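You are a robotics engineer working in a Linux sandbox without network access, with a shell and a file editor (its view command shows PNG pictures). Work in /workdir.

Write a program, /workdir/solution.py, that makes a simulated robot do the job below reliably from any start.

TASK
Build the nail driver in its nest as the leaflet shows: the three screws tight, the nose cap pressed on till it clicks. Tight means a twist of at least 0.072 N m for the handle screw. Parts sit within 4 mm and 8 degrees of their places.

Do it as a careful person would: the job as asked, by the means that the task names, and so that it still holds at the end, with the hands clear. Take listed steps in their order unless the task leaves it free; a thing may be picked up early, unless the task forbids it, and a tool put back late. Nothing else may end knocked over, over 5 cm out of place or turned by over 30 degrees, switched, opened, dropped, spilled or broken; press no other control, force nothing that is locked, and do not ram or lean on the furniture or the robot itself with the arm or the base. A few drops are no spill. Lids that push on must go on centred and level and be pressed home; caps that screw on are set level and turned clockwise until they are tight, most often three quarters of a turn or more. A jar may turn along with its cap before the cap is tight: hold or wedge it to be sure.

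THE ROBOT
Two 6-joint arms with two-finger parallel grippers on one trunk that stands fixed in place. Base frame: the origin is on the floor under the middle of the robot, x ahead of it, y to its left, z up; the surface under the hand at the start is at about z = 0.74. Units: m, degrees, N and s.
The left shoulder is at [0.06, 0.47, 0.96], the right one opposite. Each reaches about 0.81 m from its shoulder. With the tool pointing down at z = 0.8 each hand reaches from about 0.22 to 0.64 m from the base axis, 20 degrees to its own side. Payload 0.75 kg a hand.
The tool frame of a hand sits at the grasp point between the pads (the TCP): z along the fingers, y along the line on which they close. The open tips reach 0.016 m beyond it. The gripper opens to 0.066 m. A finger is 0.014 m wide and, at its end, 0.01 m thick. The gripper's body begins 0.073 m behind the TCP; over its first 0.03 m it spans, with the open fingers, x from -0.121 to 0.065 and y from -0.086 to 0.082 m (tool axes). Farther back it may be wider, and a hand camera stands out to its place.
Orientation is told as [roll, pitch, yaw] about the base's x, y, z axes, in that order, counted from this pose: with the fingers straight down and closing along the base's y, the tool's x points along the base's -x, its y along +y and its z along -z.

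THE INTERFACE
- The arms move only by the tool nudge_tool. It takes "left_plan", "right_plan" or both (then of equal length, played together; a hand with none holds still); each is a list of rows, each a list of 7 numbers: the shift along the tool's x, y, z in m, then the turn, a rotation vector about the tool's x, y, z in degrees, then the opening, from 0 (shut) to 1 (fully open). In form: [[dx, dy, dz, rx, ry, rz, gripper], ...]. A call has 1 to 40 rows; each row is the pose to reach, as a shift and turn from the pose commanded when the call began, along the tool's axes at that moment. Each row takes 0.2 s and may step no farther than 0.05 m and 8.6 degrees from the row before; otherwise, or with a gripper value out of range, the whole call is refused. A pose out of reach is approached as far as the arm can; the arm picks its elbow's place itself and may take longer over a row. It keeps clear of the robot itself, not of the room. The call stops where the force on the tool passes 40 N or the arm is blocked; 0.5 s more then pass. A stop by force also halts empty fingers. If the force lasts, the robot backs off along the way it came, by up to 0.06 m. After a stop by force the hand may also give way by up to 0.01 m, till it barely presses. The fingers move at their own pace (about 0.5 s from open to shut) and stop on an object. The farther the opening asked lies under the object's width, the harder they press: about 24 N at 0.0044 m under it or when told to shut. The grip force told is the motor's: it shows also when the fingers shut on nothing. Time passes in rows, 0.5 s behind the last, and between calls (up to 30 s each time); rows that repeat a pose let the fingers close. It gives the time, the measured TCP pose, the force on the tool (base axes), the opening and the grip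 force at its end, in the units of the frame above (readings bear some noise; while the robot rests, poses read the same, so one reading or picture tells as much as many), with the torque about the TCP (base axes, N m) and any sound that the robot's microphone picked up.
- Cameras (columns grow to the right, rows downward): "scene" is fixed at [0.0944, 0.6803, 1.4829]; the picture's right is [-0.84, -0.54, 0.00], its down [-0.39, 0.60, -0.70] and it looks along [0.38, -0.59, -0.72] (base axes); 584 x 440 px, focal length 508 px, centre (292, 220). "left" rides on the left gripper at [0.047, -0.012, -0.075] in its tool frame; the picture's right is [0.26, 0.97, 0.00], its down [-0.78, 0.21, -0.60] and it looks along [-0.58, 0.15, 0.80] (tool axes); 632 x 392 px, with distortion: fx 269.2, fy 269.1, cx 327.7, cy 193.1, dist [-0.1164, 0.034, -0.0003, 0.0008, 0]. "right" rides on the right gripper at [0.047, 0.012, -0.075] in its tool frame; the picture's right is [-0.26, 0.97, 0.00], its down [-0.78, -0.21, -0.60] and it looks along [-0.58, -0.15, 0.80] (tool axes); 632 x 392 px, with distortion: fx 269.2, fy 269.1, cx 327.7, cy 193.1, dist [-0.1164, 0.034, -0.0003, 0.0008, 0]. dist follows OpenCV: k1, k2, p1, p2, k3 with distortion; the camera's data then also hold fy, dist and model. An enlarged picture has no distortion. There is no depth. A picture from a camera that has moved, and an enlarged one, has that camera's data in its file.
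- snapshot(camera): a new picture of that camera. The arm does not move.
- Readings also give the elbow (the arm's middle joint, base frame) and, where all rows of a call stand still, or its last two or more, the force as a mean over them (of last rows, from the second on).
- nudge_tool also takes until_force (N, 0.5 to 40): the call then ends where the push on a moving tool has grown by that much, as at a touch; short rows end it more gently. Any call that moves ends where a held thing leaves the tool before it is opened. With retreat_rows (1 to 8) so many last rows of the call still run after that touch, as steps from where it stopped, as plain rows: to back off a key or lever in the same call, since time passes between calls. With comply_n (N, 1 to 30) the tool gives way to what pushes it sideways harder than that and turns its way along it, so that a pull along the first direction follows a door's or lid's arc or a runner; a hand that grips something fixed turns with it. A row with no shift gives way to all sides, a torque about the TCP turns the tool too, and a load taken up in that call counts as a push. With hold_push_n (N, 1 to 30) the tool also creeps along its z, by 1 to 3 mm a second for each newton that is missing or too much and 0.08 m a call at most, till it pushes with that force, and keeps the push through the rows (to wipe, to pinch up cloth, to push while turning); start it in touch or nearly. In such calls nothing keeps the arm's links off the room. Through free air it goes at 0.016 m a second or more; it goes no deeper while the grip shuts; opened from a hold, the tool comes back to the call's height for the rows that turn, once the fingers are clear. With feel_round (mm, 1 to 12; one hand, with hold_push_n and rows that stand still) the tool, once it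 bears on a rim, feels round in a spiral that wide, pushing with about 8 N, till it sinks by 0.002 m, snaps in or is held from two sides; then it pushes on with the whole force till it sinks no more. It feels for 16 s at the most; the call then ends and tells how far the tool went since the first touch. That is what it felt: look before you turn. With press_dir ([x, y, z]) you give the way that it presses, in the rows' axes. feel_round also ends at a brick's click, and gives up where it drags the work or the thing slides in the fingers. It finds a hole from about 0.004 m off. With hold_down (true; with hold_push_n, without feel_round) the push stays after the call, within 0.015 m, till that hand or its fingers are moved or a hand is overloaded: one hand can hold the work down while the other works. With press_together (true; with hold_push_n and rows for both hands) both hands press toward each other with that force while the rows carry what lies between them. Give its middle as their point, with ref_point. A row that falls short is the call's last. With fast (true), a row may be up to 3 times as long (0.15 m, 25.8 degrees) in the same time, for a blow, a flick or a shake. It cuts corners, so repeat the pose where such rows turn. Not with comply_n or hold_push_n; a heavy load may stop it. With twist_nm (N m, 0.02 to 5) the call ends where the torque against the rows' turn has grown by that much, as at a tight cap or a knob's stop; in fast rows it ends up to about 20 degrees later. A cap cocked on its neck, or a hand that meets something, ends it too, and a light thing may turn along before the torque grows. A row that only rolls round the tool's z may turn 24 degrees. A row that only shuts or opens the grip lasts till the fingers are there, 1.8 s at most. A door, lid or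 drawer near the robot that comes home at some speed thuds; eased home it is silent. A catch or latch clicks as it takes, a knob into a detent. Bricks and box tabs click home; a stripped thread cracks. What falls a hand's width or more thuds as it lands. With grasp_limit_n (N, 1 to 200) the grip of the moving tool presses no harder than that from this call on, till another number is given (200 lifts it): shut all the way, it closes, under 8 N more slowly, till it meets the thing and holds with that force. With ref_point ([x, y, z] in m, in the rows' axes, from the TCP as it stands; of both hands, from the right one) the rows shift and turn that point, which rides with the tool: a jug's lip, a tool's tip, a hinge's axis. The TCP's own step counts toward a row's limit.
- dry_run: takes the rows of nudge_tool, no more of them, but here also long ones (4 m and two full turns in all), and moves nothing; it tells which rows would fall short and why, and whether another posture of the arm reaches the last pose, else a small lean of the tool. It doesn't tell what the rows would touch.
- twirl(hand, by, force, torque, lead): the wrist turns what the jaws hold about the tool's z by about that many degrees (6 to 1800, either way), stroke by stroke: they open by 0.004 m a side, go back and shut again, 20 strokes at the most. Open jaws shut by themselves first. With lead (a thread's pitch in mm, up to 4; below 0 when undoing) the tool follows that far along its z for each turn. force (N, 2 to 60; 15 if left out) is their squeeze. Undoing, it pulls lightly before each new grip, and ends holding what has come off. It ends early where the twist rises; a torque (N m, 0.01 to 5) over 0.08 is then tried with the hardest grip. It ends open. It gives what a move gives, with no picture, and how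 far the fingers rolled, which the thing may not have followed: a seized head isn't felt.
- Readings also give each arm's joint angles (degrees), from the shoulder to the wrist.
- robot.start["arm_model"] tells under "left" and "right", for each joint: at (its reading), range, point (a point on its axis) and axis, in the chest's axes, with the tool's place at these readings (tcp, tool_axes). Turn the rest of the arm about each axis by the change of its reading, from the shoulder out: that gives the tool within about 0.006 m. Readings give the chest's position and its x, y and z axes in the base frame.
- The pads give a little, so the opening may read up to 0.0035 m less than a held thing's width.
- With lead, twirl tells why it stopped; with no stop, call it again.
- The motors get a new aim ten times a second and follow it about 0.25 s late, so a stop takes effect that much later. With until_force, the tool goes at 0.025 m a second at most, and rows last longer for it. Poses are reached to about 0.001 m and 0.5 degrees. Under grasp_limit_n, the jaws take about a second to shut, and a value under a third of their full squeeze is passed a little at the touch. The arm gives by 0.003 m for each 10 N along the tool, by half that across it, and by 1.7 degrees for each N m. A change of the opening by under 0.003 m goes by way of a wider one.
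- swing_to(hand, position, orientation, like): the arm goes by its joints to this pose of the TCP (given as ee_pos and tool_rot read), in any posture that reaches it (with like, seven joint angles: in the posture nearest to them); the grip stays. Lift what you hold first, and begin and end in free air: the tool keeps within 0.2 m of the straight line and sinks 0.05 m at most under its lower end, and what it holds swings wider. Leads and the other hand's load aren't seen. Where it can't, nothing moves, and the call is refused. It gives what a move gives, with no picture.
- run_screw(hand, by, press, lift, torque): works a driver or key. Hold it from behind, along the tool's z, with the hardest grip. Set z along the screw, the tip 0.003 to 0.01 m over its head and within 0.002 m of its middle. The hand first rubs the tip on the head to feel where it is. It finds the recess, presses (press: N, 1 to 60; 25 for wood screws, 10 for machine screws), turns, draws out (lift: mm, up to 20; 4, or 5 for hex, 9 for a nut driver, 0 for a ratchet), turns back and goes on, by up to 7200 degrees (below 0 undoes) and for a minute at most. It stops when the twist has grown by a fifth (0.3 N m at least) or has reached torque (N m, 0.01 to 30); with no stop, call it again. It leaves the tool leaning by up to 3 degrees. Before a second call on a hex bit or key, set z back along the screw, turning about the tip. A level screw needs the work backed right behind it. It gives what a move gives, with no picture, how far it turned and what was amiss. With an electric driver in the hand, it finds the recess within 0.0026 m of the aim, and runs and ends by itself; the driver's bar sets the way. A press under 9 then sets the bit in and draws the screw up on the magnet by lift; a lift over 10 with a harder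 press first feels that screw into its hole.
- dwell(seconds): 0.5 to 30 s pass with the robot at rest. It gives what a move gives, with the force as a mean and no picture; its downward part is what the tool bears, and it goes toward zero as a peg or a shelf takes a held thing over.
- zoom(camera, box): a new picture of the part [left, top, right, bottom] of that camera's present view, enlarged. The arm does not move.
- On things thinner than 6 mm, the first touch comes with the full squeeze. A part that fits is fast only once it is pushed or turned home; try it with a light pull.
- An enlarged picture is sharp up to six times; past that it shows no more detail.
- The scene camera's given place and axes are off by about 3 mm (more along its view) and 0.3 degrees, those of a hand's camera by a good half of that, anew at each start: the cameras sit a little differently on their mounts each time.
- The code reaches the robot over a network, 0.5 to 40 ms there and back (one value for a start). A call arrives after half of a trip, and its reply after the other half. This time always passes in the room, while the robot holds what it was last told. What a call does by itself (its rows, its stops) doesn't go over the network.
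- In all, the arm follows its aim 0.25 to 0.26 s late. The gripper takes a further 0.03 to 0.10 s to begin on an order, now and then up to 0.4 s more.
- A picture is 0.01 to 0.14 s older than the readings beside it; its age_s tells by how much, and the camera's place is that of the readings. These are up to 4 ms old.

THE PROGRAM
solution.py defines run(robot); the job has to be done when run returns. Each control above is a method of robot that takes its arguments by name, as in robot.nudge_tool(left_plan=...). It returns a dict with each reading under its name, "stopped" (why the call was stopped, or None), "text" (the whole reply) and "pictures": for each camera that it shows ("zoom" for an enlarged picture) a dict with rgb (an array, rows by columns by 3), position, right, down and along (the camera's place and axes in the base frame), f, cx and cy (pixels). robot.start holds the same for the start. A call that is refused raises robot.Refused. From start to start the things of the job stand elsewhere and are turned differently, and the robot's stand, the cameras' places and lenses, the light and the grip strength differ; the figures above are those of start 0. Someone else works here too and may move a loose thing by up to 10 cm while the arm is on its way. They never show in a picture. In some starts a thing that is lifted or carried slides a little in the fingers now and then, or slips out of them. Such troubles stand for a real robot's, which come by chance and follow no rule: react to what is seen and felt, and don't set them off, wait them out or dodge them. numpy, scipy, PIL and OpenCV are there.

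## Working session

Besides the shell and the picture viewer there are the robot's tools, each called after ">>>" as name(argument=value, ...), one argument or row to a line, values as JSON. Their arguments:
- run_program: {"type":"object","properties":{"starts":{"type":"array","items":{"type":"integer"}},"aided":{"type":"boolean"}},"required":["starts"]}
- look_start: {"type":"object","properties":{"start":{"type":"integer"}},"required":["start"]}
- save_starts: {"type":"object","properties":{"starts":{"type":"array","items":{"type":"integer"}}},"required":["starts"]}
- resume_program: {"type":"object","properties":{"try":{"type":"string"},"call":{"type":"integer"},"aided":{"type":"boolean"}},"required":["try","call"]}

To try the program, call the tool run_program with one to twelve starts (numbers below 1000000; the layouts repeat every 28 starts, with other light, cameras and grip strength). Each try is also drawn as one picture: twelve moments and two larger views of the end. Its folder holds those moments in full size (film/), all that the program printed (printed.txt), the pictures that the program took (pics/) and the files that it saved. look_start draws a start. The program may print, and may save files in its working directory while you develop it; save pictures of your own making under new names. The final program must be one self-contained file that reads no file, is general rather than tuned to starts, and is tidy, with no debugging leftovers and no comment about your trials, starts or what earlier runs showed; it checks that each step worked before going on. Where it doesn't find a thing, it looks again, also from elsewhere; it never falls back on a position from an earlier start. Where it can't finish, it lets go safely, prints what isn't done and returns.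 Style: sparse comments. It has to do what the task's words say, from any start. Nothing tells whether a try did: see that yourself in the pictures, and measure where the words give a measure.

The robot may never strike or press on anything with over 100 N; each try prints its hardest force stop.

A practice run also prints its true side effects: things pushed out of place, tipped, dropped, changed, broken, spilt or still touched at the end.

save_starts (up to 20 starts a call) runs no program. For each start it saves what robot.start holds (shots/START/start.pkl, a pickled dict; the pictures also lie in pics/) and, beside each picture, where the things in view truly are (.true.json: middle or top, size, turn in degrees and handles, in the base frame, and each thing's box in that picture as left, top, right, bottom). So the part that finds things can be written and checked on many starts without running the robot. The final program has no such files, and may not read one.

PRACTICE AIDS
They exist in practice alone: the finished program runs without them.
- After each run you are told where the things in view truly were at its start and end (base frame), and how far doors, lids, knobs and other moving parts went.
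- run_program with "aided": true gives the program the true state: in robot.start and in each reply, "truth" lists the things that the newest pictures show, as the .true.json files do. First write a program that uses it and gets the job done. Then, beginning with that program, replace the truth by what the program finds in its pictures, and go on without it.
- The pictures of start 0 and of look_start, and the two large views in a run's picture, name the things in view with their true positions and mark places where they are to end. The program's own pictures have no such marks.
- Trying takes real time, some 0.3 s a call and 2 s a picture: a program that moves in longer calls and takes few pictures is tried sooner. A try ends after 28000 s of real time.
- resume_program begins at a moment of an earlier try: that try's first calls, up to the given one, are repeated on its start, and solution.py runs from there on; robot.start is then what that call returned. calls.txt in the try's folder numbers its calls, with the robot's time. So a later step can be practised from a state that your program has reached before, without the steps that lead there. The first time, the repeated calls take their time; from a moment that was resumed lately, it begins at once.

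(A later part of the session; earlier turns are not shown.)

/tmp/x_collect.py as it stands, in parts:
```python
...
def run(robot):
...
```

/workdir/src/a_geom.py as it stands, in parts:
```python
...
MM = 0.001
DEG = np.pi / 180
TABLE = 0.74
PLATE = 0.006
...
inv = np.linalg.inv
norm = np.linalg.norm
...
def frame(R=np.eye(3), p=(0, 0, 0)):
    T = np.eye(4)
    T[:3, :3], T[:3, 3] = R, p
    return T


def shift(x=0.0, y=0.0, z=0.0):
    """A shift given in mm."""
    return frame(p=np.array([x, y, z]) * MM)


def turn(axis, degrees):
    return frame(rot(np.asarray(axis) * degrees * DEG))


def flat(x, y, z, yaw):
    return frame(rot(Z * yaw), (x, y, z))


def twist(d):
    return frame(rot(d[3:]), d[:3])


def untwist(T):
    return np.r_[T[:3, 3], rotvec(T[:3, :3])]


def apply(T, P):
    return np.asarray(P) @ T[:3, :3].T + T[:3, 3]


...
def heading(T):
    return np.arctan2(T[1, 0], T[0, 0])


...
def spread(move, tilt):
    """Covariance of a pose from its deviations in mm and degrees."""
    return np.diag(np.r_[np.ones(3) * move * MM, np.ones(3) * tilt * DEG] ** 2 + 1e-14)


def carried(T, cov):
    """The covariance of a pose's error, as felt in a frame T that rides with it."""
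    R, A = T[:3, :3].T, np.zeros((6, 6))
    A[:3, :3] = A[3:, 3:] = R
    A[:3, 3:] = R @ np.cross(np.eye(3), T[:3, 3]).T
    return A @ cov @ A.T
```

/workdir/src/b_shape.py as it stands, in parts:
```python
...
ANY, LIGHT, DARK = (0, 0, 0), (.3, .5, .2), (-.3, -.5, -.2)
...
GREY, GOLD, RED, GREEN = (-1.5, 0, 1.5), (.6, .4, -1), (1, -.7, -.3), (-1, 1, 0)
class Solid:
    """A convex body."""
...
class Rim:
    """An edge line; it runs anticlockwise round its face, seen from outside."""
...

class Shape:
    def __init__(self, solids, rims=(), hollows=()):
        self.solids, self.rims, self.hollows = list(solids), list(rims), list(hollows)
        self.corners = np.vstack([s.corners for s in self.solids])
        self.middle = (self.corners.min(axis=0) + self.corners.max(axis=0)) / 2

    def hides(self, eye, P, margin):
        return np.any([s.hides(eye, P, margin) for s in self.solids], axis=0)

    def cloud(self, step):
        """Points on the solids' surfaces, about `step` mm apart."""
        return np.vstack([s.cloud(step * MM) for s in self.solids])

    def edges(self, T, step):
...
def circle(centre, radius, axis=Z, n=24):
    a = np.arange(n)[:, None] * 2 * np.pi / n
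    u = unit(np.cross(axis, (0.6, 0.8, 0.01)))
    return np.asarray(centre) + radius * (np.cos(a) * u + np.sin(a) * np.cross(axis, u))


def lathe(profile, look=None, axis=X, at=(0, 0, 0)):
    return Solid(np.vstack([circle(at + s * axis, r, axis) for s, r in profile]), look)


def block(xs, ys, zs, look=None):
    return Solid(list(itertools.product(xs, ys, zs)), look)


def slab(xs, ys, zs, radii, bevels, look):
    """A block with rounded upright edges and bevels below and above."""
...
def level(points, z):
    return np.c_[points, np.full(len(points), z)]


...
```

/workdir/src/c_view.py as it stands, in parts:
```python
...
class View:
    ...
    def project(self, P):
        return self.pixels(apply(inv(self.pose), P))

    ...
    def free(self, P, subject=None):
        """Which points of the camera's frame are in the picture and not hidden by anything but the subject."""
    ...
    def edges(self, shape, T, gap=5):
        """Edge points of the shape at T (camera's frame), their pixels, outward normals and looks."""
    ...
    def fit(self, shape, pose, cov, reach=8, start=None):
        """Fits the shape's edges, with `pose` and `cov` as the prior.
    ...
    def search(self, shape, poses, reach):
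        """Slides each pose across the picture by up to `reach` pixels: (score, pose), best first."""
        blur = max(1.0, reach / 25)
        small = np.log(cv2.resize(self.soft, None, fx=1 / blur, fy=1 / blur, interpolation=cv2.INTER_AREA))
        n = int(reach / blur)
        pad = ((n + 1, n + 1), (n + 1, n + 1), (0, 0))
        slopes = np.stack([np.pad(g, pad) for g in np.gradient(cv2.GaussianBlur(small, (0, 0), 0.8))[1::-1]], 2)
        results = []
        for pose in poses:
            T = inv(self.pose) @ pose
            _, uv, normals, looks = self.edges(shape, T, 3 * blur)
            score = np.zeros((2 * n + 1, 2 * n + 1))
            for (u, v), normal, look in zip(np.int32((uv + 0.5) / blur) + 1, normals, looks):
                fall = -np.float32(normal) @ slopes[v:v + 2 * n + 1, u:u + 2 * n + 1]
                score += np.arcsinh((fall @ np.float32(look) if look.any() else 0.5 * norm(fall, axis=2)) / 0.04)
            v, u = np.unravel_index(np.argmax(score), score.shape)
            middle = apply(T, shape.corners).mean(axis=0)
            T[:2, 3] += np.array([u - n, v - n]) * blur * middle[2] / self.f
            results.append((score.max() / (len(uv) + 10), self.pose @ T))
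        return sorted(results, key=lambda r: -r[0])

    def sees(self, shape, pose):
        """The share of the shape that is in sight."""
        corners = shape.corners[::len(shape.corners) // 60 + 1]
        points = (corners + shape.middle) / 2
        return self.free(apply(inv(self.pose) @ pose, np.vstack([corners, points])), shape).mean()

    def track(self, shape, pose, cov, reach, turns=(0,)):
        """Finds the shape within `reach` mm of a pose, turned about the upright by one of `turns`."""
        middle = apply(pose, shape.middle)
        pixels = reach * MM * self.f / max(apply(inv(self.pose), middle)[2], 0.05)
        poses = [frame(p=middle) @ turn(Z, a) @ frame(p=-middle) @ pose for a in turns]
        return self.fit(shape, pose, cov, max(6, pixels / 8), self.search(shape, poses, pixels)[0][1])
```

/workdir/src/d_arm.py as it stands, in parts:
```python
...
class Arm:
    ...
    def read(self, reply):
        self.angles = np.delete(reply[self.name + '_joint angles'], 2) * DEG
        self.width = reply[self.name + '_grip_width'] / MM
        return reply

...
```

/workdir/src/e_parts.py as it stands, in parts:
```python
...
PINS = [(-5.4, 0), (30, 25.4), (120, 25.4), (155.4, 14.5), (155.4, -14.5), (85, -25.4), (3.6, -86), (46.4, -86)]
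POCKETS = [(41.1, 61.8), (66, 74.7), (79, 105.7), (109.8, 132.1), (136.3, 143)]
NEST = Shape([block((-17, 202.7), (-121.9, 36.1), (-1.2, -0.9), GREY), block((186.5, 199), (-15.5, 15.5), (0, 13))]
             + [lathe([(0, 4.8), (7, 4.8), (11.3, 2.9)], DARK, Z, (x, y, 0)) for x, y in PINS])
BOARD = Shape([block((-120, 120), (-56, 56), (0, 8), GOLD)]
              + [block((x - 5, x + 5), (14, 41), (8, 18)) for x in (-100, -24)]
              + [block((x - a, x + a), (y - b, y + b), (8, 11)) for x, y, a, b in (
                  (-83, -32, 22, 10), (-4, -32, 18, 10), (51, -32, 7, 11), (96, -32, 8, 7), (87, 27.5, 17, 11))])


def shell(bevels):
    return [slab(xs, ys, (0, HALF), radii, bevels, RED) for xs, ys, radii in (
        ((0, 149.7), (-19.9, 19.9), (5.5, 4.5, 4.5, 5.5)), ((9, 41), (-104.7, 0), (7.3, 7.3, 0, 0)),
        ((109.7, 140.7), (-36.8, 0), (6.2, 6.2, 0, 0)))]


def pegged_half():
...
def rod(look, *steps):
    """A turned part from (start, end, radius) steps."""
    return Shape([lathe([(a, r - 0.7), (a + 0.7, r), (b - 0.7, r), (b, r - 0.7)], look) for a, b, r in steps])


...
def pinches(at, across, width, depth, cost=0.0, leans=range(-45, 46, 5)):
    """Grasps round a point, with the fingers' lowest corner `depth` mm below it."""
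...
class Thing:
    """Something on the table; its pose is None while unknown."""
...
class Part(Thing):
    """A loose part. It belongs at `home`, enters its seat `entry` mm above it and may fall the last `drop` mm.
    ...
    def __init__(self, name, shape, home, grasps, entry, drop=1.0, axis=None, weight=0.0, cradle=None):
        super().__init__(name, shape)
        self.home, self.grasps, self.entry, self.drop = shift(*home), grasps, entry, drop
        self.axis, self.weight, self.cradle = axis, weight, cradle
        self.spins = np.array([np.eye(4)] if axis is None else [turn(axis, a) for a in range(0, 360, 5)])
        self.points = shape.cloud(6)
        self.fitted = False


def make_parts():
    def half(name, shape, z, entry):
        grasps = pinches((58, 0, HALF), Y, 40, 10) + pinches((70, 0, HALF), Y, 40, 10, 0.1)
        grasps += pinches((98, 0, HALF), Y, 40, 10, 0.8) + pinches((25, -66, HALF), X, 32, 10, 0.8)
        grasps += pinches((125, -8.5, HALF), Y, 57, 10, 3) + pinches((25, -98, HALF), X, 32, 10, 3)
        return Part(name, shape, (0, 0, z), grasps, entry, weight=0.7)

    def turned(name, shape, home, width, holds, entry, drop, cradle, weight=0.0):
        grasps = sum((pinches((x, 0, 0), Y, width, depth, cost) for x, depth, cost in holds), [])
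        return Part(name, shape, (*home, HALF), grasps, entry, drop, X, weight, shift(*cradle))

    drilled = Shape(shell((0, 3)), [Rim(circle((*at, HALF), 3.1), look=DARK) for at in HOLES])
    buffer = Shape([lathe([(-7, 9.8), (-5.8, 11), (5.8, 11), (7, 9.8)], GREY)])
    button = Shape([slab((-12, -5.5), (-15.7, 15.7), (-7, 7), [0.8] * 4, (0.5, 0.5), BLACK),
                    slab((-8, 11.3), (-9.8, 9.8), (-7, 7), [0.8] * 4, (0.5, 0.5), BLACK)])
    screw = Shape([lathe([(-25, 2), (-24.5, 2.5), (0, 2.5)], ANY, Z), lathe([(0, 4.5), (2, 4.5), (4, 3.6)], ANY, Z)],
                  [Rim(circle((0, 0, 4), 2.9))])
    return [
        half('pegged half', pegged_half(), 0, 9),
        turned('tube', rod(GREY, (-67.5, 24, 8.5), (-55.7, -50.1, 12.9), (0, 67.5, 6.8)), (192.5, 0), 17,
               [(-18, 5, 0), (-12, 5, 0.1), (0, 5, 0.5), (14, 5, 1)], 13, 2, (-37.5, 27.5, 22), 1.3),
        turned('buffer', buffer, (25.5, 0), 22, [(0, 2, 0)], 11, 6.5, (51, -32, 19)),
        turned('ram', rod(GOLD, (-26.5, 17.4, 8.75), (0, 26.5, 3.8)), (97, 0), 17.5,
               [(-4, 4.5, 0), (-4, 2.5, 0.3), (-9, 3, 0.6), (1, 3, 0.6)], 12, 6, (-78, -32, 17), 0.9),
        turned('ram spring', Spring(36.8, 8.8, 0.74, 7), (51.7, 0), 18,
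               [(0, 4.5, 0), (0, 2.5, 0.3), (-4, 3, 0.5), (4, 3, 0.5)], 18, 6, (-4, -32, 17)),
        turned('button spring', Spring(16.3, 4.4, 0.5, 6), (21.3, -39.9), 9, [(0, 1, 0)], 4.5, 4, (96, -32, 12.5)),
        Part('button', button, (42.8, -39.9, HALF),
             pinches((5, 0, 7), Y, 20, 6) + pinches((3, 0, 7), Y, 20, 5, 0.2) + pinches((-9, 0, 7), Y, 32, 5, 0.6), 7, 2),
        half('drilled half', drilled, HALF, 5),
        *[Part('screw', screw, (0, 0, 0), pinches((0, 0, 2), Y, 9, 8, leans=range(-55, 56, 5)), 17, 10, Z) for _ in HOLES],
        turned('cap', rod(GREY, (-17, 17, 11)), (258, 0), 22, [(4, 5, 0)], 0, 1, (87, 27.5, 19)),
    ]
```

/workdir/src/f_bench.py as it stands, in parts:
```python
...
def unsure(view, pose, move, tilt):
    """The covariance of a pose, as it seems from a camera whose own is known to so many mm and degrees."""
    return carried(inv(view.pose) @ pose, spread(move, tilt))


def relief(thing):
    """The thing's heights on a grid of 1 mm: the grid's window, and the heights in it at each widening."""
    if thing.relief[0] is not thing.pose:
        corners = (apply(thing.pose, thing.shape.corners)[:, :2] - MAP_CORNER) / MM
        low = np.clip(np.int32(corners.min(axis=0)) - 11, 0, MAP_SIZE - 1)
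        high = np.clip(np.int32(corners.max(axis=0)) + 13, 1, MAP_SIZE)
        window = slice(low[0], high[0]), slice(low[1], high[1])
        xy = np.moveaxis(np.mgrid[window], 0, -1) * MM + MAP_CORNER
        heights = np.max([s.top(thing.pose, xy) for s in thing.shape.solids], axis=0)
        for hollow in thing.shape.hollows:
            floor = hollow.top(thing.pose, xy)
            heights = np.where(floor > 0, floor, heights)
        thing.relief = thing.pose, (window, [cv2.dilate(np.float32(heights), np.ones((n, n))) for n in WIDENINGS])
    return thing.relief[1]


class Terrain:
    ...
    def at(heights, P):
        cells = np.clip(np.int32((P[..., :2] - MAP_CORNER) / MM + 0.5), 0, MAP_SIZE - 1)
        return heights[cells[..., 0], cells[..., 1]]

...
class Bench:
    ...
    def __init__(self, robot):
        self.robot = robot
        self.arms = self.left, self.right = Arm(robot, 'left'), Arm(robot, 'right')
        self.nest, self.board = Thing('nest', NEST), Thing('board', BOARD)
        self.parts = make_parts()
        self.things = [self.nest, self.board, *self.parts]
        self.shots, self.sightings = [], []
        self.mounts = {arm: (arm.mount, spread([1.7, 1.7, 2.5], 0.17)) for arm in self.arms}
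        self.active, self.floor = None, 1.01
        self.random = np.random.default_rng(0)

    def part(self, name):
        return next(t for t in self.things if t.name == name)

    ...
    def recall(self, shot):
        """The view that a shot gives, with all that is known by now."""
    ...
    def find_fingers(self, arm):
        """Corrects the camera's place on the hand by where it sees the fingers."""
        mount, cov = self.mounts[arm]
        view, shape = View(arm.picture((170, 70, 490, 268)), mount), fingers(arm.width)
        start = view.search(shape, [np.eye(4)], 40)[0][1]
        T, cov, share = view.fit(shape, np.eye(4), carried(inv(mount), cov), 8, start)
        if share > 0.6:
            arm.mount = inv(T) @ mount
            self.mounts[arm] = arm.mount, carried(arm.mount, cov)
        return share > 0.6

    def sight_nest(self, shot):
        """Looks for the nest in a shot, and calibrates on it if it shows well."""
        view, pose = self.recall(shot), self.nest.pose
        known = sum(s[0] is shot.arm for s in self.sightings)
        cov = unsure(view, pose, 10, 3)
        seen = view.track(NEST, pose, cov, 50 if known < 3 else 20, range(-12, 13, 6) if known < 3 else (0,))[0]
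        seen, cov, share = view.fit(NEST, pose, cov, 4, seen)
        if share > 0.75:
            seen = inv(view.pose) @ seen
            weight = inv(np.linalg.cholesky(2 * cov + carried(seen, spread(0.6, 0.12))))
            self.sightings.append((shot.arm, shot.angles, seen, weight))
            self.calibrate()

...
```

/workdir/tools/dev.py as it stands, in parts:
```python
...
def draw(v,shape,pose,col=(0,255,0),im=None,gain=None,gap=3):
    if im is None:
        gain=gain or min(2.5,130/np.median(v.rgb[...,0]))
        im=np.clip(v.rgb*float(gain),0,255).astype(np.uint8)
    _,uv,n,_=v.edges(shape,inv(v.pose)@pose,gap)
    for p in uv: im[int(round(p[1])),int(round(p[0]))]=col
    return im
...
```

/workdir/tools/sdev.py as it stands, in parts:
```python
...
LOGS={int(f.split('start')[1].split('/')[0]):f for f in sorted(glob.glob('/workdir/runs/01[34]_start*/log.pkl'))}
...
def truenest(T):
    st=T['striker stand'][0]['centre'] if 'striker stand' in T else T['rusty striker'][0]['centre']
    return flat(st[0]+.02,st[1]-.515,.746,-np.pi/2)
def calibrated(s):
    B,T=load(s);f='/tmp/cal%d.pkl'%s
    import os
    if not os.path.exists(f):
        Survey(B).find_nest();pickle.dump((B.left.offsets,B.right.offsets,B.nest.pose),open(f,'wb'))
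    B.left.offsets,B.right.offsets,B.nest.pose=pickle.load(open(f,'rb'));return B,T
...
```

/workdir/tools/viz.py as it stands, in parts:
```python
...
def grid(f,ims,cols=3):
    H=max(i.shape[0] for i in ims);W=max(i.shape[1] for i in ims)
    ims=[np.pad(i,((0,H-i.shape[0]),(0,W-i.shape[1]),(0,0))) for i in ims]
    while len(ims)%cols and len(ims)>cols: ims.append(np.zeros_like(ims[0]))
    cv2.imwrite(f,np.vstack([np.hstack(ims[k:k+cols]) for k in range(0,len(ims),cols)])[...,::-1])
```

View /tmp/m.png

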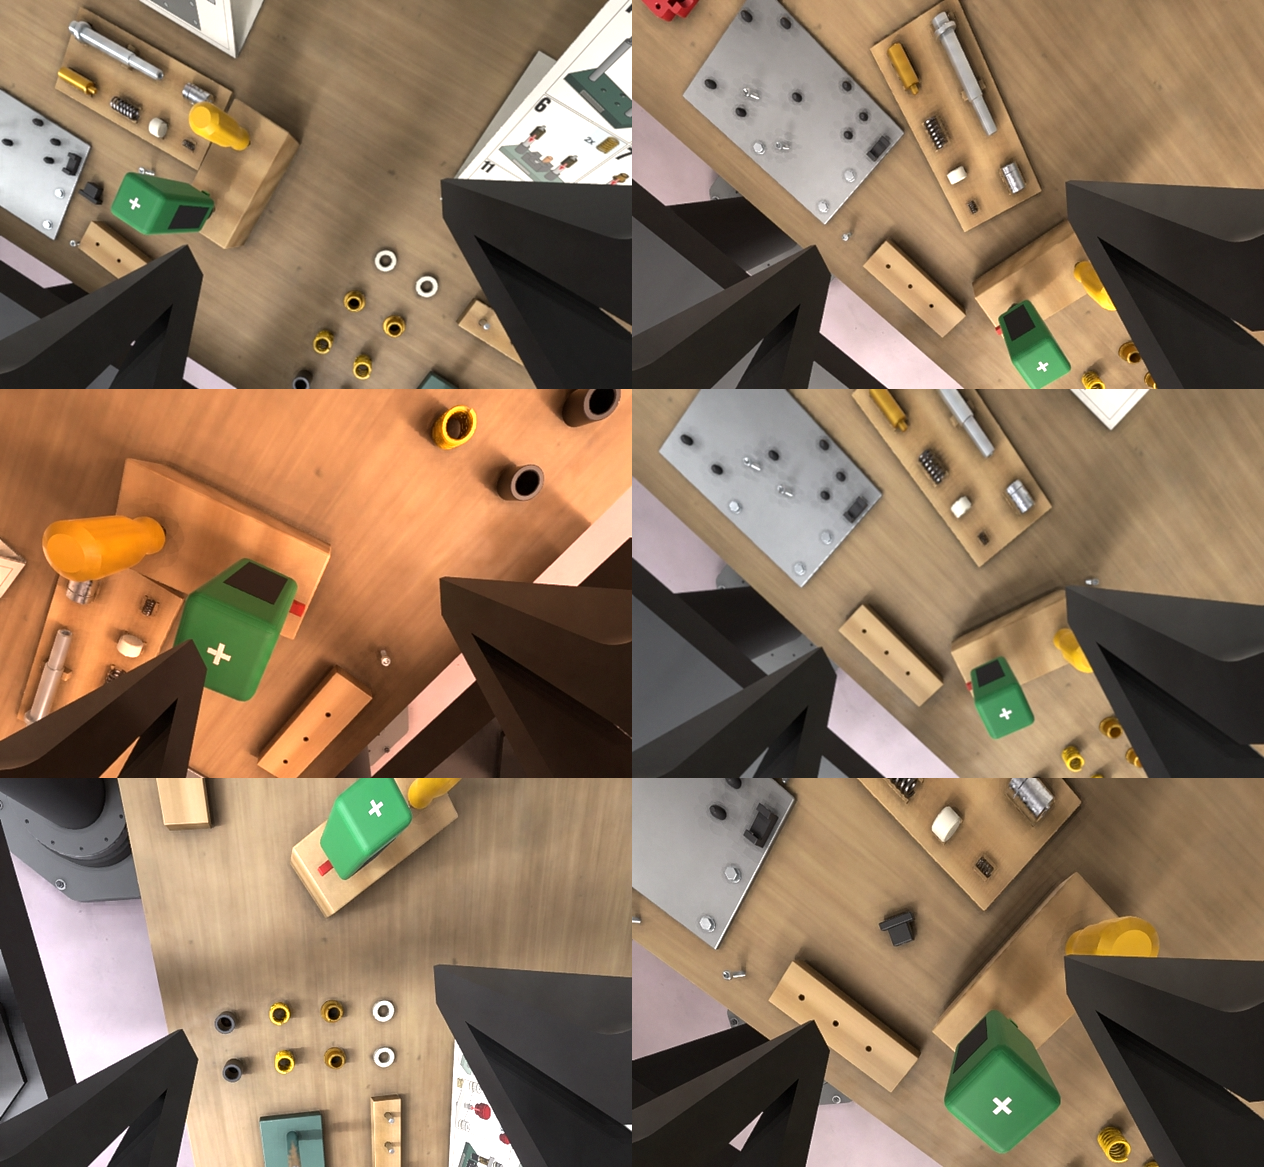

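View /tmp/m2.png

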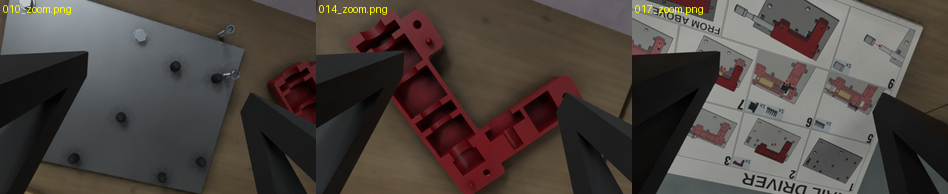

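```bash
cd /workdir; python3 - <<'E'
s=open('src/c_view.py').read()
s=s.replace('''"""Slides each pose across the picture by up to `reach` pixels: (score, pose), best first."""''','''"""Slides each pose across the picture by up to `reach` pixels; gives the best one and where it slid to."""''')
s=s.replace("results.append((score.max() / (len(uv) + 10), self.pose @ T))\n        return sorted(results, key=lambda r: -r[0])","results.append((score.max() / (len(uv) + 10), pose, self.pose @ T))\n        return max(results, key=lambda r: r[0])[1:]")
a=s.index("    def track(")
s=s[:a]+'''    def track(self, shape, poses, cov, reach):
        """Finds the shape within `reach` mm of one of these poses."""
        pixels = reach * MM * self.f / max(apply(inv(self.pose) @ poses[0], shape.middle)[2], 0.05)
        pose, start = self.search(shape, poses, pixels)
        return self.fit(shape, pose, cov, max(5, pixels / 8), start)

    def clear(self):
        """Which pixels show nothing known, bare surfaces aside."""
        mask = np.ones(self.rgb.shape[:2], np.float32)
        for shape, back, _, _ in self.blockers:
            for solid in shape.solids[shape.surfaces:]:
                seen = apply(inv(back), solid.corners)
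                if seen[:, 2].max() > 0.02:
                    seen[:, 2] = np.maximum(seen[:, 2], 0.01)
                    cv2.fillConvexPoly(mask, cv2.convexHull(np.int32(self.pixels(seen))), 0)
        return cv2.erode(mask, np.ones((7, 7)))
'''
s=s.replace("            _, uv, normals, looks = self.edges(shape, T, 3 * blur)\n","            _, uv, normals, looks = self.edges(shape, T, max(3 * blur, gap))\n").replace("        results = []\n        for pose in poses:","        results, gap = [], np.ptp(self.project(apply(poses[0], shape.corners)), axis=0).max() / 40\n        for pose in poses:")
open('src/c_view.py','w').write(s)

s=open('src/b_shape.py').read()
s=s.replace('''class Shape:
    def __init__(self, solids, rims=(), hollows=()):
        self.solids, self.rims, self.hollows = list(solids), list(rims), list(hollows)
''','''class Shape:
    """Solids, of which the first `surfaces` may bear other things, with more edge lines and with hollows."""

    def __init__(self, solids, rims=(), hollows=(), surfaces=0):
        self.solids, self.rims, self.hollows, self.surfaces = list(solids), list(rims), list(hollows), surfaces
''')
open('src/b_shape.py','w').write(s)

s=open('src/e_parts.py').read()
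a=s.index("NEST = ");b=s.index("def shell")
s=s[:a]+'''NEST = Shape([block((-17, 202.7), (-121.9, 36.1), (-1.2, -0.9), GREY), block((186.5, 199), (-15.5, 15.5), (0, 13))]
             + [lathe([(0, 4.8), (7, 4.8), (11.3, 2.9)], DARK, Z, (x, y, 0)) for x, y in PINS]
             + [lathe([(0, 7), (4, 7)], None, Z, (x, y, 0)) for x, y in BOLTS], surfaces=1)
BOARD = Shape([block((-120, 120), (-56, 56), (0, 8), ANY)]
              + [block((x - 5, x + 5), (14, 41), (8, 18)) for x in (-100, -24)]
              + [block((x - a, x + a), (y - b, y + b), (8, 11)) for x, y, a, b in (
                  (-83, -32, 22, 10), (-4, -32, 18, 10), (51, -32, 7, 11), (96, -32, 8, 7), (87, 27.5, 17, 11))], surfaces=1)
SOCKETS = [(-40, 0), (0, 0), (40, 0)]
STAND = Shape([block((-75, 75), (-24, 24), (0, 22), ANY)], [Rim(circle((*at, 22), 3), look=DARK) for at in SOCKETS])
RACK = Shape([block((-38, 38), (-33.5, 126.5), (0, 70), ANY), lathe([(84, 11), (170, 15.5), (189, 11)], GOLD, Z, (0, 90, 0))])
LEAFLET = Shape([Solid([(x, y, z) for x, z in ((0, 0), (152, 266), (170, 0)) for y in (-213, 213)], GREY)])


'''+s[b:]
s=s.replace("POCKETS = [","BOLTS = [(85, -105.5), (186.4, -105.5), (186.4, -51.5)]\nPOCKETS = [")
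s=s.replace('''        turned('cap', rod(GREY, (-17, 17, 11)), (258, 0), 22, [(4, 5, 0)], 0, 1, (87, 27.5, 19)),
''','''        turned('cap', rod(GREY, (-17, 17, 11)), (258, 0), 22, [(4, 5, 0)], 0, 1, (87, 27.5, 19)),
        Part('driver', driver, (0, 0, 0), pinches((0, 0, 170), X, 42, 0), 0),
''')
s=s.replace('''    return [
        half(''','''    driver = Shape([slab((-21, 21), (-21, 21), (86, 220), [6] * 4, (4, 4), GREEN), block((-4, 4), (-33, 0), (98, 106), RED),
                    lathe([(0, 1), (5, 3), (86, 3)], None, Z)])
    return [
        half(''')
open('src/e_parts.py','w').write(s)

s=open('src/f_bench.py').read()
s=s.replace("start = view.search(shape, [np.eye(4)], 40)[0][1]","start = view.search(shape, [np.eye(4)], 40)[1]")
s=s.replace("view.track(NEST, pose, cov, 50 if known < 3 else 20, range(-12, 13, 6) if known < 3 else (0,))[0]","view.track(NEST, turned(NEST, pose, range(-12, 13, 6) if known < 3 else [0]), cov, 50 if known < 3 else 20)[0]")
s=s.replace('''        self.nest, self.board = Thing('nest', NEST), Thing('board', BOARD)
        self.parts = make_parts()
        self.things = [self.nest, self.board, *self.parts]
''','''        self.nest, self.board, self.stand = Thing('nest', NEST), Thing('board', BOARD), Thing('screw stand', STAND)
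        self.rack, self.leaflet = Thing('screwdriver block', RACK), Thing('leaflet', LEAFLET)
        self.parts = make_parts()
        self.things = [self.nest, self.board, self.stand, self.rack, self.leaflet, *self.parts]
''')
s=s.replace('''def relief(thing):''','''def loose(shape, pose, move, spin):
    """The covariance of the pose of a thing that may have slid by so many mm and turned by so many degrees."""
    return carried(frame(p=-apply(pose, shape.middle)) @ pose, spread([move, move, 0.2], [0.2, 0.2, spin]))


def turned(shape, pose, angles):
    middle = apply(pose, shape.middle)
    return [flat(*middle, a * DEG) @ frame(p=-middle) @ pose for a in angles]


def rested(shape, pose, seen):
    """The pose, slid and turned about the upright to where the shape was seen."""
    a, b = apply(pose, shape.middle), apply(seen, shape.middle)
    return flat(b[0], b[1], a[2], heading(seen @ inv(pose))) @ frame(p=-a) @ pose


def relief(thing):''')
open('src/f_bench.py','w').write(s)
E
sed -i 's/def turned(name, shape, home/def round_part(name, shape, home/; s/^        turned(/        round_part(/' src/e_parts.py
cat > src/g_survey.py <<'E'

# ---------------------------------------------------------------- finding things

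CELL = 0.002
GRID = np.moveaxis(np.mgrid[0.2:0.86:CELL, -0.58:0.52:CELL], 0, -1)
ROUND = range(0, 360, 12)


def placed(shape, xy, z, attitude=np.eye(4)):
    """The pose that stands a shape, in this attitude, on level z with its middle over xy."""
    low = apply(attitude, shape.corners)[:, 2].min()
    return frame(p=np.r_[xy - apply(attitude, shape.middle)[:2], z - low]) @ attitude


def joined(*members):
    """One shape from (shape, pose) pairs."""
    return Shape([Solid(apply(T, s.corners) / MM, s.look or DARK * isinstance(shape, Spring) or None)
                  for shape, T in members for s in shape.solids])


class Survey:
    """Pictures taken from high up, laid over one another."""

    def __init__(self, bench, shots):
        self.bench = bench
        self.views = [bench.recall(shot) for shot in shots]
        self.masks = [view.clear() for view in self.views]

    def mosaic(self, z, images):
        """The mean of one image for each view, as they lie on the level z."""
        total, count = 0, 0.5
        for view, mask, image in zip(self.views, self.masks, images):
            back = inv(view.pose)
            plane = np.c_[back[:3, 1] * CELL, back[:3, 0] * CELL, apply(back, [*GRID[0, 0], z])]
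            H = np.vstack([view.f * plane[:2] + np.outer(view.centre, plane[2]), plane[2]])
            laid = cv2.warpPerspective(cv2.blur(np.dstack([image * mask, mask]), (2, 2)), H, GRID.shape[1::-1],
                                       flags=cv2.WARP_INVERSE_MAP + cv2.INTER_LINEAR)
            laid *= (GRID @ back[2, :2] + back[2, 2] * z + back[2, 3] > 0)[..., None]
            total, count = total + laid[..., 0], count + laid[..., 1]
        return total / count

    def tinted(self, look, enough):
        """For each view, where it shows a colour more than the table does; for ANY, more than its surroundings."""
        images = []
        for view, mask in zip(self.views, self.masks):
            if look is ANY:
                tint = norm(np.log(view.soft / (cv2.medianBlur(view.rgb, 25) + np.float32(10))), axis=2)
            else:
                tint = np.log(view.soft) @ np.float32(look)
                uv = np.int32(view.project(level(GRID[40:-70:8, ::8].reshape(-1, 2), TABLE)))
                u, v = uv[((uv >= 0) & (uv < view.size)).all(axis=1)].T
                tint -= np.median(tint[v, u][mask[v, u] > 0]) if mask[v, u].sum() > 10 else np.inf
            images.append(np.float32(np.clip(1.5 * tint / enough - 0.5, 0, 1)))
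        return images

    def spots(self, images, heights, size, count):
        """The places where a patch about `size` mm wide, at these heights over the table, stands out most."""
        mosaic, sigma = np.mean([self.mosaic(TABLE + h * MM, images) for h in heights], axis=0), size * MM / CELL / 3
        merit = cv2.GaussianBlur(mosaic, (0, 0), sigma) - 0.9 * cv2.GaussianBlur(mosaic, (0, 0), 2.5 * sigma)
        peaks = (merit > 0.01) & (merit == cv2.dilate(merit, np.ones((2 * int(sigma) + 5,) * 2)))
        return GRID[peaks][np.argsort(-merit[peaks])[:count]]

    def best_views(self, shape, pose, count):
        """The views that show most of the shape, the nearer ones first."""
        seen = np.array([v.sees(shape, pose) for v in self.views])
        far = np.array([norm(v.pose[:3, 3] - apply(pose, shape.middle)) for v in self.views])
        return [k for k in np.argsort(far - seen)[:count] if seen[k] > 0.3]

    def examine(self, shape, poses, reach, doubt=(1, 0.2)):
        """Tries the poses in the views that show them best; gives how well the shape shows, and where."""
        views, best = [self.views[k] for k in self.best_views(shape, poses[0], 4)], (0, None)
        for lead in views[:2]:
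            pixels = reach * MM * lead.f / norm(lead.pose[:3, 3] - apply(poses[0], shape.middle))
            pose, start = lead.search(shape, poses, pixels)
            seen = lead.fit(shape, pose, loose(shape, pose, reach, 8), max(5, pixels / 8), start)[0]
            pose, shares, places = rested(shape, pose, seen), [], []
            for view in views:
                cov = loose(shape, pose, 2, 2) + unsure(view, pose, *doubt)
                seen, _, share = view.track(shape, [pose], cov, 4 * doubt[0])
                shares.append(share * min(1, 2 * view.sees(shape, pose)))
                places.append(untwist(inv(pose) @ seen))
            score = sum(sorted(shares)[-3:]) / max(2.5, len(shares[:3]))
            if score > best[0]:
                best = score, rested(shape, pose, pose @ twist(np.average(places, 0, np.array(shares) ** 4 + 1e-9)))
            if score > 0.85:
                break
        return best
E
cat > /tmp/t.py <<'E'
exec(open('tools/sdev.py').read())
ims=[];items=[]
for s in LOGS:
    B,T=calibrated(s);t=time.time();S=Survey(B,B.shots)
    r=[]
    for xy in S.spots(S.tinted(GREY,.5),[60,130],300,2):
        r.append(S.examine(LEAFLET,turned(LEAFLET,placed(LEAFLET,xy,TABLE),range(-24,25,6)),120))
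    sc,P=max(r,key=lambda r:r[0]);print(s,[round(q[0],2) for q in r],P[:3,3],heading(P)/DEG,'%.1f'%(time.time()-t))
    ks=S.best_views(LEAFLET,P,3)
    if len(ims)<9: ims.append(draw(S.views[ks[0]],LEAFLET,P,(0,0,255),gain=1)[::1,::1])
grid('/tmp/m.png',[cv2.resize(i,None,fx=.75,fy=.75) for i in ims],3)
E
python3 /tmp/t.py
```

```text
28 [np.float64(0.25), 0] [0.07 0.01 0.74] 0.6337535183962796 1.3
29 [0.45, np.float64(0.27)] [ 0.12 -0.13  0.74] -0.10803878304778004 1.6
30 [0.11, np.float64(0.39)] [ 0.07 -0.19  0.74] -0.024579380080957145 1.2
31 [np.float64(0.42), 0.21] [ 0.12 -0.26  0.74] 0.37491995218877827 1.0
32 [np.float64(0.51), np.float64(0.38)] [ 0.66 -0.07  0.74] 7.295741810659141 1.8
35 [0.5, 0.19] [ 0.12 -0.17  0.74] 0.7015470297424684 1.3
36 [np.float64(0.42), np.float64(0.21)] [0.67 0.02 0.74] -0.3670124043797206 1.1
39 [np.float64(0.45), 0] [ 0.08 -0.17  0.74] 0.17161060489505608 1.0
43 [0.38, 0.73] [0.72 0.13 0.74] -7.271517215088999 1.1
44 [np.float64(0.12), 0.95] [0.59 0.04 0.74] 0.6307800229168093 1.2
49 [np.float64(0.38), 0] [ 0.12 -0.25  0.74] -0.167121350909971 1.2
52 [np.float64(0.52), np.float64(0.14)] [ 0.63 -0.05  0.74] -11.833242388446651 1.4
55 [np.float64(0.6), 0.27] [ 0.72 -0.05  0.74] -0.19927752603768323 1.2
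```

View /tmp/m.png

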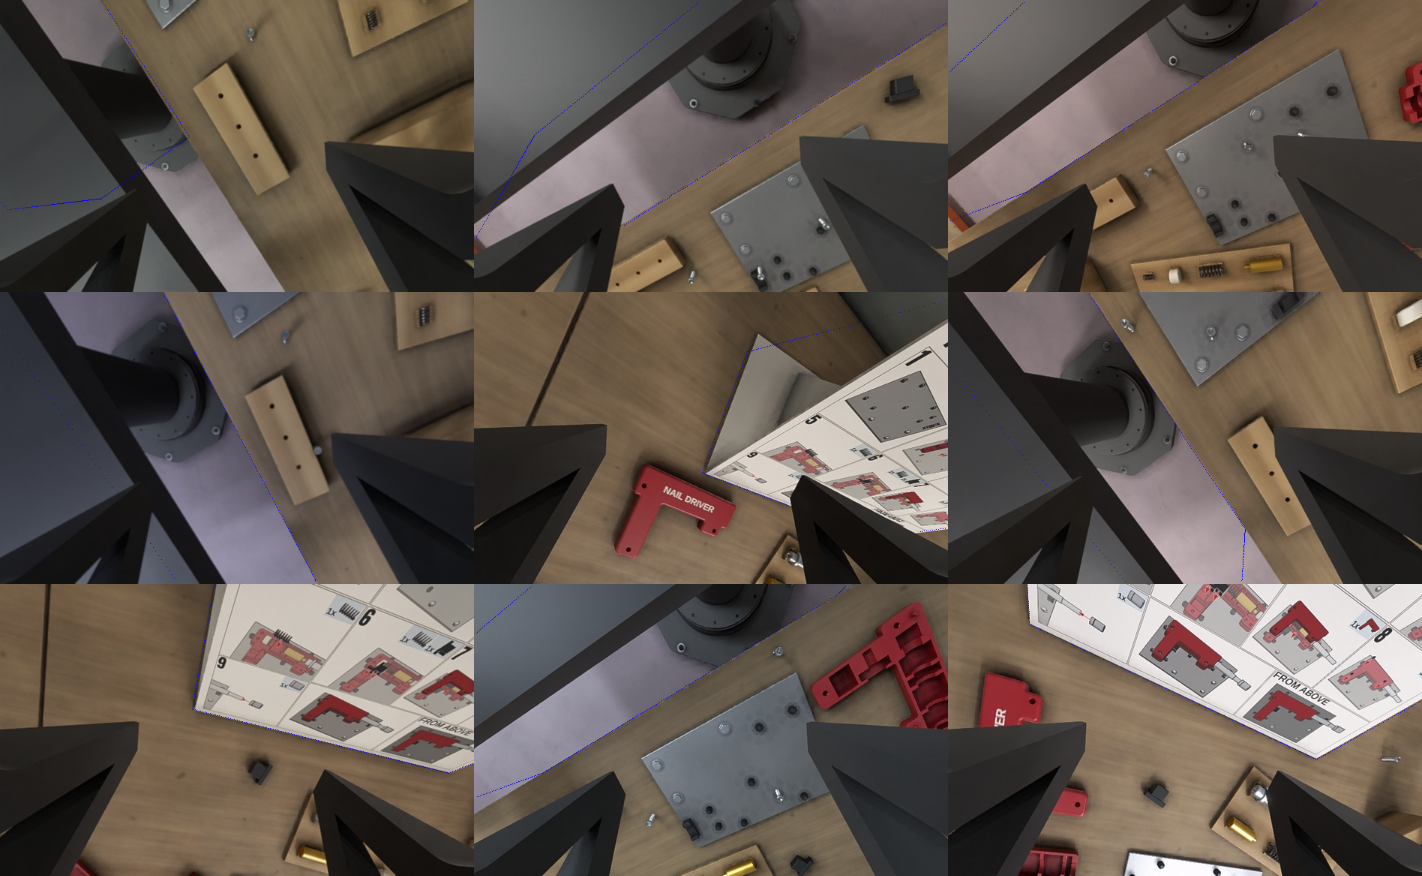

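```bash
cd /workdir; python3 - <<'E'
s=open('src/c_view.py').read()
a=s.index("    def sees(");b=s.index("    def track(")
s=s[:a]+'''    def sees(self, shape, pose):
        """The share of the shape's edges that are in sight."""
        T = inv(self.pose) @ pose
        if not self.free(apply(T, shape.corners), shape).any():
            return 0.0
        rows = shape.edges(T, np.ptp(shape.corners) / 20)
        return self.free(apply(T, rows[:, :3]), shape).sum() / max(len(rows), 1)

'''+s[b:]
open('src/c_view.py','w').write(s)
s=open('src/e_parts.py').read()
a=s.index("LEAFLET = ");b=s.index("def shell")
s=s[:a]+'''LEAFLET = Shape([Solid([(x, y, z) for x, z in ((0, 0), (150, 275), (200, 0)) for y in (-213, 213)])],
                [Rim([(45, 213, 80), (0, 213, 0), (0, -213, 0), (45, -213, 80)], (-.87, 0, .5), GREY, False)])


'''+s[b:]
open('src/e_parts.py','w').write(s)
s=open('src/g_survey.py').read()
s=s.replace("np.mgrid[0.2:0.86:CELL","np.mgrid[0.16:0.86:CELL").replace("GRID[40:-70:8, ::8]","GRID[60:-70:8, ::8]")
s=s.replace("        merit = cv2.GaussianBlur(mosaic,","        mosaic[GRID[..., 0] < self.bench.edge + 0.004] = 0\n        merit = cv2.GaussianBlur(mosaic,")
s+='''
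    def best(self, shape, groups, reach, enough=0.6, **options):
        """The pose at which the shape shows best among these groups of poses; None if it shows at none."""
        found = enough, None
        for poses in groups:
            found = max(found, self.examine(shape, poses, reach, **options), key=lambda f: f[0])
            if found[0] > 0.9:
                break
        self.score = found[0]
        return found[1]

    def table_edge(self):
        floor = np.median(self.mosaic(TABLE, self.tinted(GREY, 0.4)), axis=1) > 0.3
        return GRID[np.argmin(floor), 0, 0]

    def find_nest(self):
        spots = self.spots(self.tinted(GREY, 0.5), [6], 170, 5)
        poses = (placed(NEST, xy, TABLE + 0.005, turn(Z, -90)) for xy in spots)
        pose = self.best(NEST, (turned(NEST, T, range(-12, 13, 6)) for T in poses), 80, 0.7, doubt=(10, 3))
        return None if pose is None else flat(*pose[:2, 3], TABLE + PLATE, heading(pose))

    def find_leaflet(self):
        spots = self.spots(self.tinted(GREY, 0.5), [30, 80], 200, 3)
        return self.best(LEAFLET, (turned(LEAFLET, placed(LEAFLET, xy + (0.04, 0), TABLE), range(-24, 25, 4)) for xy in spots), 130)

    def find_driver(self):
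        shape = self.bench.part('driver').shape
        spots = self.spots(self.tinted(GREEN, 0.6), [130, 170, 210], 42, 3)
        return self.best(shape, ([flat(*xy, TABLE + 0.006, a * DEG) for a in range(0, 360, 6)] for xy in spots), 20)

    def find_board(self):
        """The board, by the parts that still lie in their cradles."""
        parts = [p for p in self.bench.parts if p.cradle is not None and p.cradled]
        shape = joined((BOARD, np.eye(4)), *[(p.shape, p.cradle) for p in parts])
        anchor = max(parts, key=lambda p: p.name == 'ram')
        spots = self.spots(self.tinted(anchor.look, 0.6), [17], 20, 8)
        back = frame(p=-anchor.cradle[:3, 3] * (1, 1, 0))
        return self.best(shape, ([flat(*xy, TABLE, a * DEG) @ back for a in range(0, 360, 6)] for xy in spots), 20, 0.45)

    def find_stand(self):
        spots = self.spots(self.tinted(LIGHT, 0.3), [22], 60, 6)
        return self.best(STAND, (turned(STAND, placed(STAND, xy, TABLE), range(0, 180, 6)) for xy in spots), 60, 0.5)

    def find_part(self, part):
        """A loose part, in any way that it can rest."""
        terrain, groups = self.bench.terrain(part), []
        images = self.tinted(part.look, 0.6)
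        for attitude, angles in part.rests:
            corners = apply(attitude, part.shape.corners)
            *sides, height = np.ptp(corners, axis=0) / MM
            heights = np.linspace(0.5 * height, height, 3) + (height > 25) * 3
            for xy in self.spots(images, heights, 0.8 * np.sqrt(np.prod(sides)), 6):
                ground = terrain.at(terrain.exact, xy)
                if ground < TABLE + 0.009:
                    groups.append(turned(part.shape, placed(part.shape, xy, ground, attitude), angles))
        return self.best(part.shape, groups, 8 + 0.25 * np.ptp(part.shape.corners) / MM, 0.3)
'''
open('src/g_survey.py','w').write(s)
s=open('src/e_parts.py').read()
s=s.replace('''        self.fitted = False
''','''        self.fitted, self.cradled = False, cradle is not None
        self.look = next((s.look for s in shape.solids if s.look), DARK)
        self.rests = [(np.eye(4), range(0, 360, 12))]
''')
s=s.replace("    return [\n        half(","    parts = [\n        half(")
s+='''    for part in parts:
        if part.name == 'screw':
            part.rests = [(np.eye(4), [0]), (turn(Y, 85.5), range(0, 360, 20))]
    return parts
'''
open('src/e_parts.py','w').write(s)
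s=open('src/f_bench.py').read()
s=s.replace("self.active, self.floor = None, 1.01","self.active, self.floor, self.edge = None, 1.01, 0.0")
open('src/f_bench.py','w').write(s)
E
cat >> tools/sdev.py <<'E'
def truepose(t,name):
    c=np.array(t['centre']);y=t.get('yaw',0)*DEG
    if 'half' in name: return flat(c[0],c[1],TABLE,y)@shift(-75,42.5)
    return flat(*c,y)
E
cat > /tmp/t.py <<'E'
exec(open('tools/sdev.py').read())
for s in (list(LOGS) if len(sys.argv)<2 else map(int,sys.argv[1:])):
    B,T=calibrated(s);t=time.time();S=Survey(B,B.shots);D=B.nest.pose@inv(truenest(T))
    B.edge=S.table_edge();out=['%d edge %.0f'%(s,(B.edge-B.nest.pose[0,3])/MM)]
    def rep(n,th,tn=None,off=0):
        global t
        txt='%s %.2f'%(n,S.score)
        if th.pose is None: txt+=' NONE'
        elif tn in T:
            e=min((th.middle[:2]-apply(D,u['centre'])[:2] for u in T[tn]),key=norm)/MM
            txt+=' e%.0f'%norm(e)
            if n!='screw': txt+=' y%.0f'%((heading(th.pose)/DEG-T[tn][0]['yaw']+off+180)%360-180)
        out.append(txt+' (%.0fs)'%(time.time()-t));t=time.time()
    B.leaflet.pose=S.find_leaflet();rep('leaf',B.leaflet)
    d=B.part('driver');d.pose=S.find_driver();rep('drv',d,'electric cross screwdriver')
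    if d.pose is not None: B.rack.pose=d.pose@shift(z=-6)
    S=Survey(B,B.shots);B.board.pose=S.find_board();rep('board',B.board,'works board')
    if B.board.pose is not None:
        for p in B.parts:
            if p.cradled: p.pose=B.board.pose@p.cradle
    for n,tn in(('pegged half','pegged handle half'),('drilled half','drilled handle half'),('button','release button')):
        S=Survey(B,B.shots);p=B.part(n);p.pose=S.find_part(p);rep(n[:4],p,tn)
    S=Survey(B,B.shots);B.stand.pose=S.find_stand();rep('stand',B.stand,'screw stand')
    for p in B.parts:
        if p.name=='screw':
            S=Survey(B,B.shots);p.pose=S.find_part(p);rep('screw',p,'handle screw')
    pickle.dump([t.pose for t in B.things],open('/tmp/poses%d.pkl'%s,'wb'))
    print(' | '.join(out),flush=True)
E
python3 /tmp/t.py
```

```text
28 edge -168 | leaf 0.60 NONE (2s) | drv 0.60 NONE (7s) | board 0.84 e1 y0 (42s) | pegg 0.96 e1 y0 (5s) | dril 0.89 e1 y0 (6s) | butt 0.94 e0 y-1 (2s) | stand 0.75 e8 y-180 (10s) | screw 0.65 e257 (6s) | screw 0.60 e301 (6s) | screw 0.63 e299 (5s)
29 edge -169 | leaf 0.79 (2s) | drv 0.71 e9 y-89 (6s) | board 0.88 e1 y-0 (34s) | pegg 0.90 e1 y-0 (5s) | dril 0.94 e2 y-0 (2s) | butt 0.96 e1 y-1 (1s) | stand 0.79 e3 y179 (8s) | screw 0.86 e371 (6s) | screw 0.83 e390 (6s) | screw 0.79 e380 (6s)
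30 edge -168 | leaf 0.60 NONE (2s) | drv 0.66 e6 y0 (6s) | board 0.84 e1 y-0 (45s) | pegg 0.90 e1 y-1 (15s) | dril 0.96 e0 y-0 (2s) | butt 0.99 e1 y-0 (1s) | stand 0.68 e186 y90 (9s) | screw 0.63 e68 (7s) | screw 0.62 e177 (7s) | screw 0.61 e330 (5s)
31 edge -168 | leaf 0.60 NONE (2s) | drv 0.69 e8 y-88 (4s) | board 0.81 e1 y1 (36s) | pegg 0.97 e1 y1 (6s) | dril 0.97 e1 y-0 (2s) | butt 0.98 e1 y1 (2s) | stand 0.58 e594 y-175 (8s) | screw 0.81 e1 (5s) | screw 0.81 e1 (6s) | screw 0.81 e1 (7s)
32 edge -169 | leaf 0.60 NONE (2s) | drv 0.60 NONE (4s) | board 0.84 e1 y-1 (36s) | pegg 0.93 e0 y-0 (2s) | dril 0.97 e1 y-0 (2s) | butt 0.99 e1 y-0 (1s) | stand 0.77 e11 y180 (10s) | screw 0.88 e1 (6s) | screw 0.86 e239 (7s) | screw 0.80 e255 (7s)
35 edge -167 | leaf 0.60 NONE (2s) | drv 0.68 e9 y89 (5s) | board 0.84 e1 y0 (31s) | pegg 0.95 e1 y1 (2s) | dril 0.90 e0 y1 (2s) | butt 0.96 e1 y1 (1s) | stand 0.62 e368 y-175 (7s) | screw 0.76 e234 (7s) | screw 0.74 e113 (7s) | screw 0.69 e221 (7s)
36 edge -167 | leaf 0.68 (2s) | drv 0.60 NONE (3s) | board 0.85 e1 y1 (35s) | pegg 0.78 e2 y1 (13s) | dril 0.98 e1 y1 (2s) | butt 0.99 e1 y1 (1s) | stand 0.68 e10 y-180 (8s) | screw 0.75 e401 (6s) | screw 0.76 e407 (7s) | screw 0.74 e339 (6s)
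Still running in the background as job /tmp/bash_jobs.1000/c0a15a55586f (pid 3179).
```

```bash
cd /workdir; kill -- -3179; cat > /tmp/p.py <<'E'
exec(open('tools/sdev.py').read())
import cProfile,pstats
B,T=calibrated(29);B.edge=.29
def f():
    S=Survey(B,B.shots);p=B.part('pegged half');S.find_part(p);S.find_part(B.part('screw'));S.find_driver()
cProfile.run('f()','/tmp/prof');pstats.Stats('/tmp/prof').sort_stats('tottime').print_stats(14)
E
python3 /tmp/p.py | cut -c1-150 | tail -22; nproc; python3 -c "
import numpy as np,time
a=np.random.rand(300,3);b=np.random.rand(3,100)
t=time.time()
for i in range(1000): a@b
print(time.time()-t)
t=time.time()
for i in range(10000): np.cross(a[0],a[1])
print(time.time()-t)"
```

```text
         2610938 function calls in 22.743 seconds

   Ordered by: internal time
   List reduced from 296 to 14 due to restriction <14>

   ncalls  tottime  percall  cumtime  percall filename:lineno(function)
      137    8.331    0.061   12.698    0.093 /workdir/src/c_view.py:92(search)
      240    1.828    0.008    1.828    0.008 {warpPerspective}
   164762    1.135    0.000    1.135    0.000 {method 'reduce' of 'numpy.ufunc' objects}
    14548    0.856    0.000    1.238    0.000 /workdir/src/b_shape.py:18(hides)
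       12    0.804    0.067    3.227    0.269 /workdir/src/g_survey.py:29(mosaic)
       20    0.488    0.024    0.488    0.024 {medianBlur}
      137    0.389    0.003    4.535    0.033 /workdir/src/c_view.py:61(fit)
       13    0.366    0.028    0.394    0.030 /workdir/src/b_shape.py:34(top)
      240    0.359    0.001    0.359    0.001 {blur}
      165    0.343    0.002    0.343    0.002 {GaussianBlur}


2
0.012803792953491211
0.2770419120788574
```

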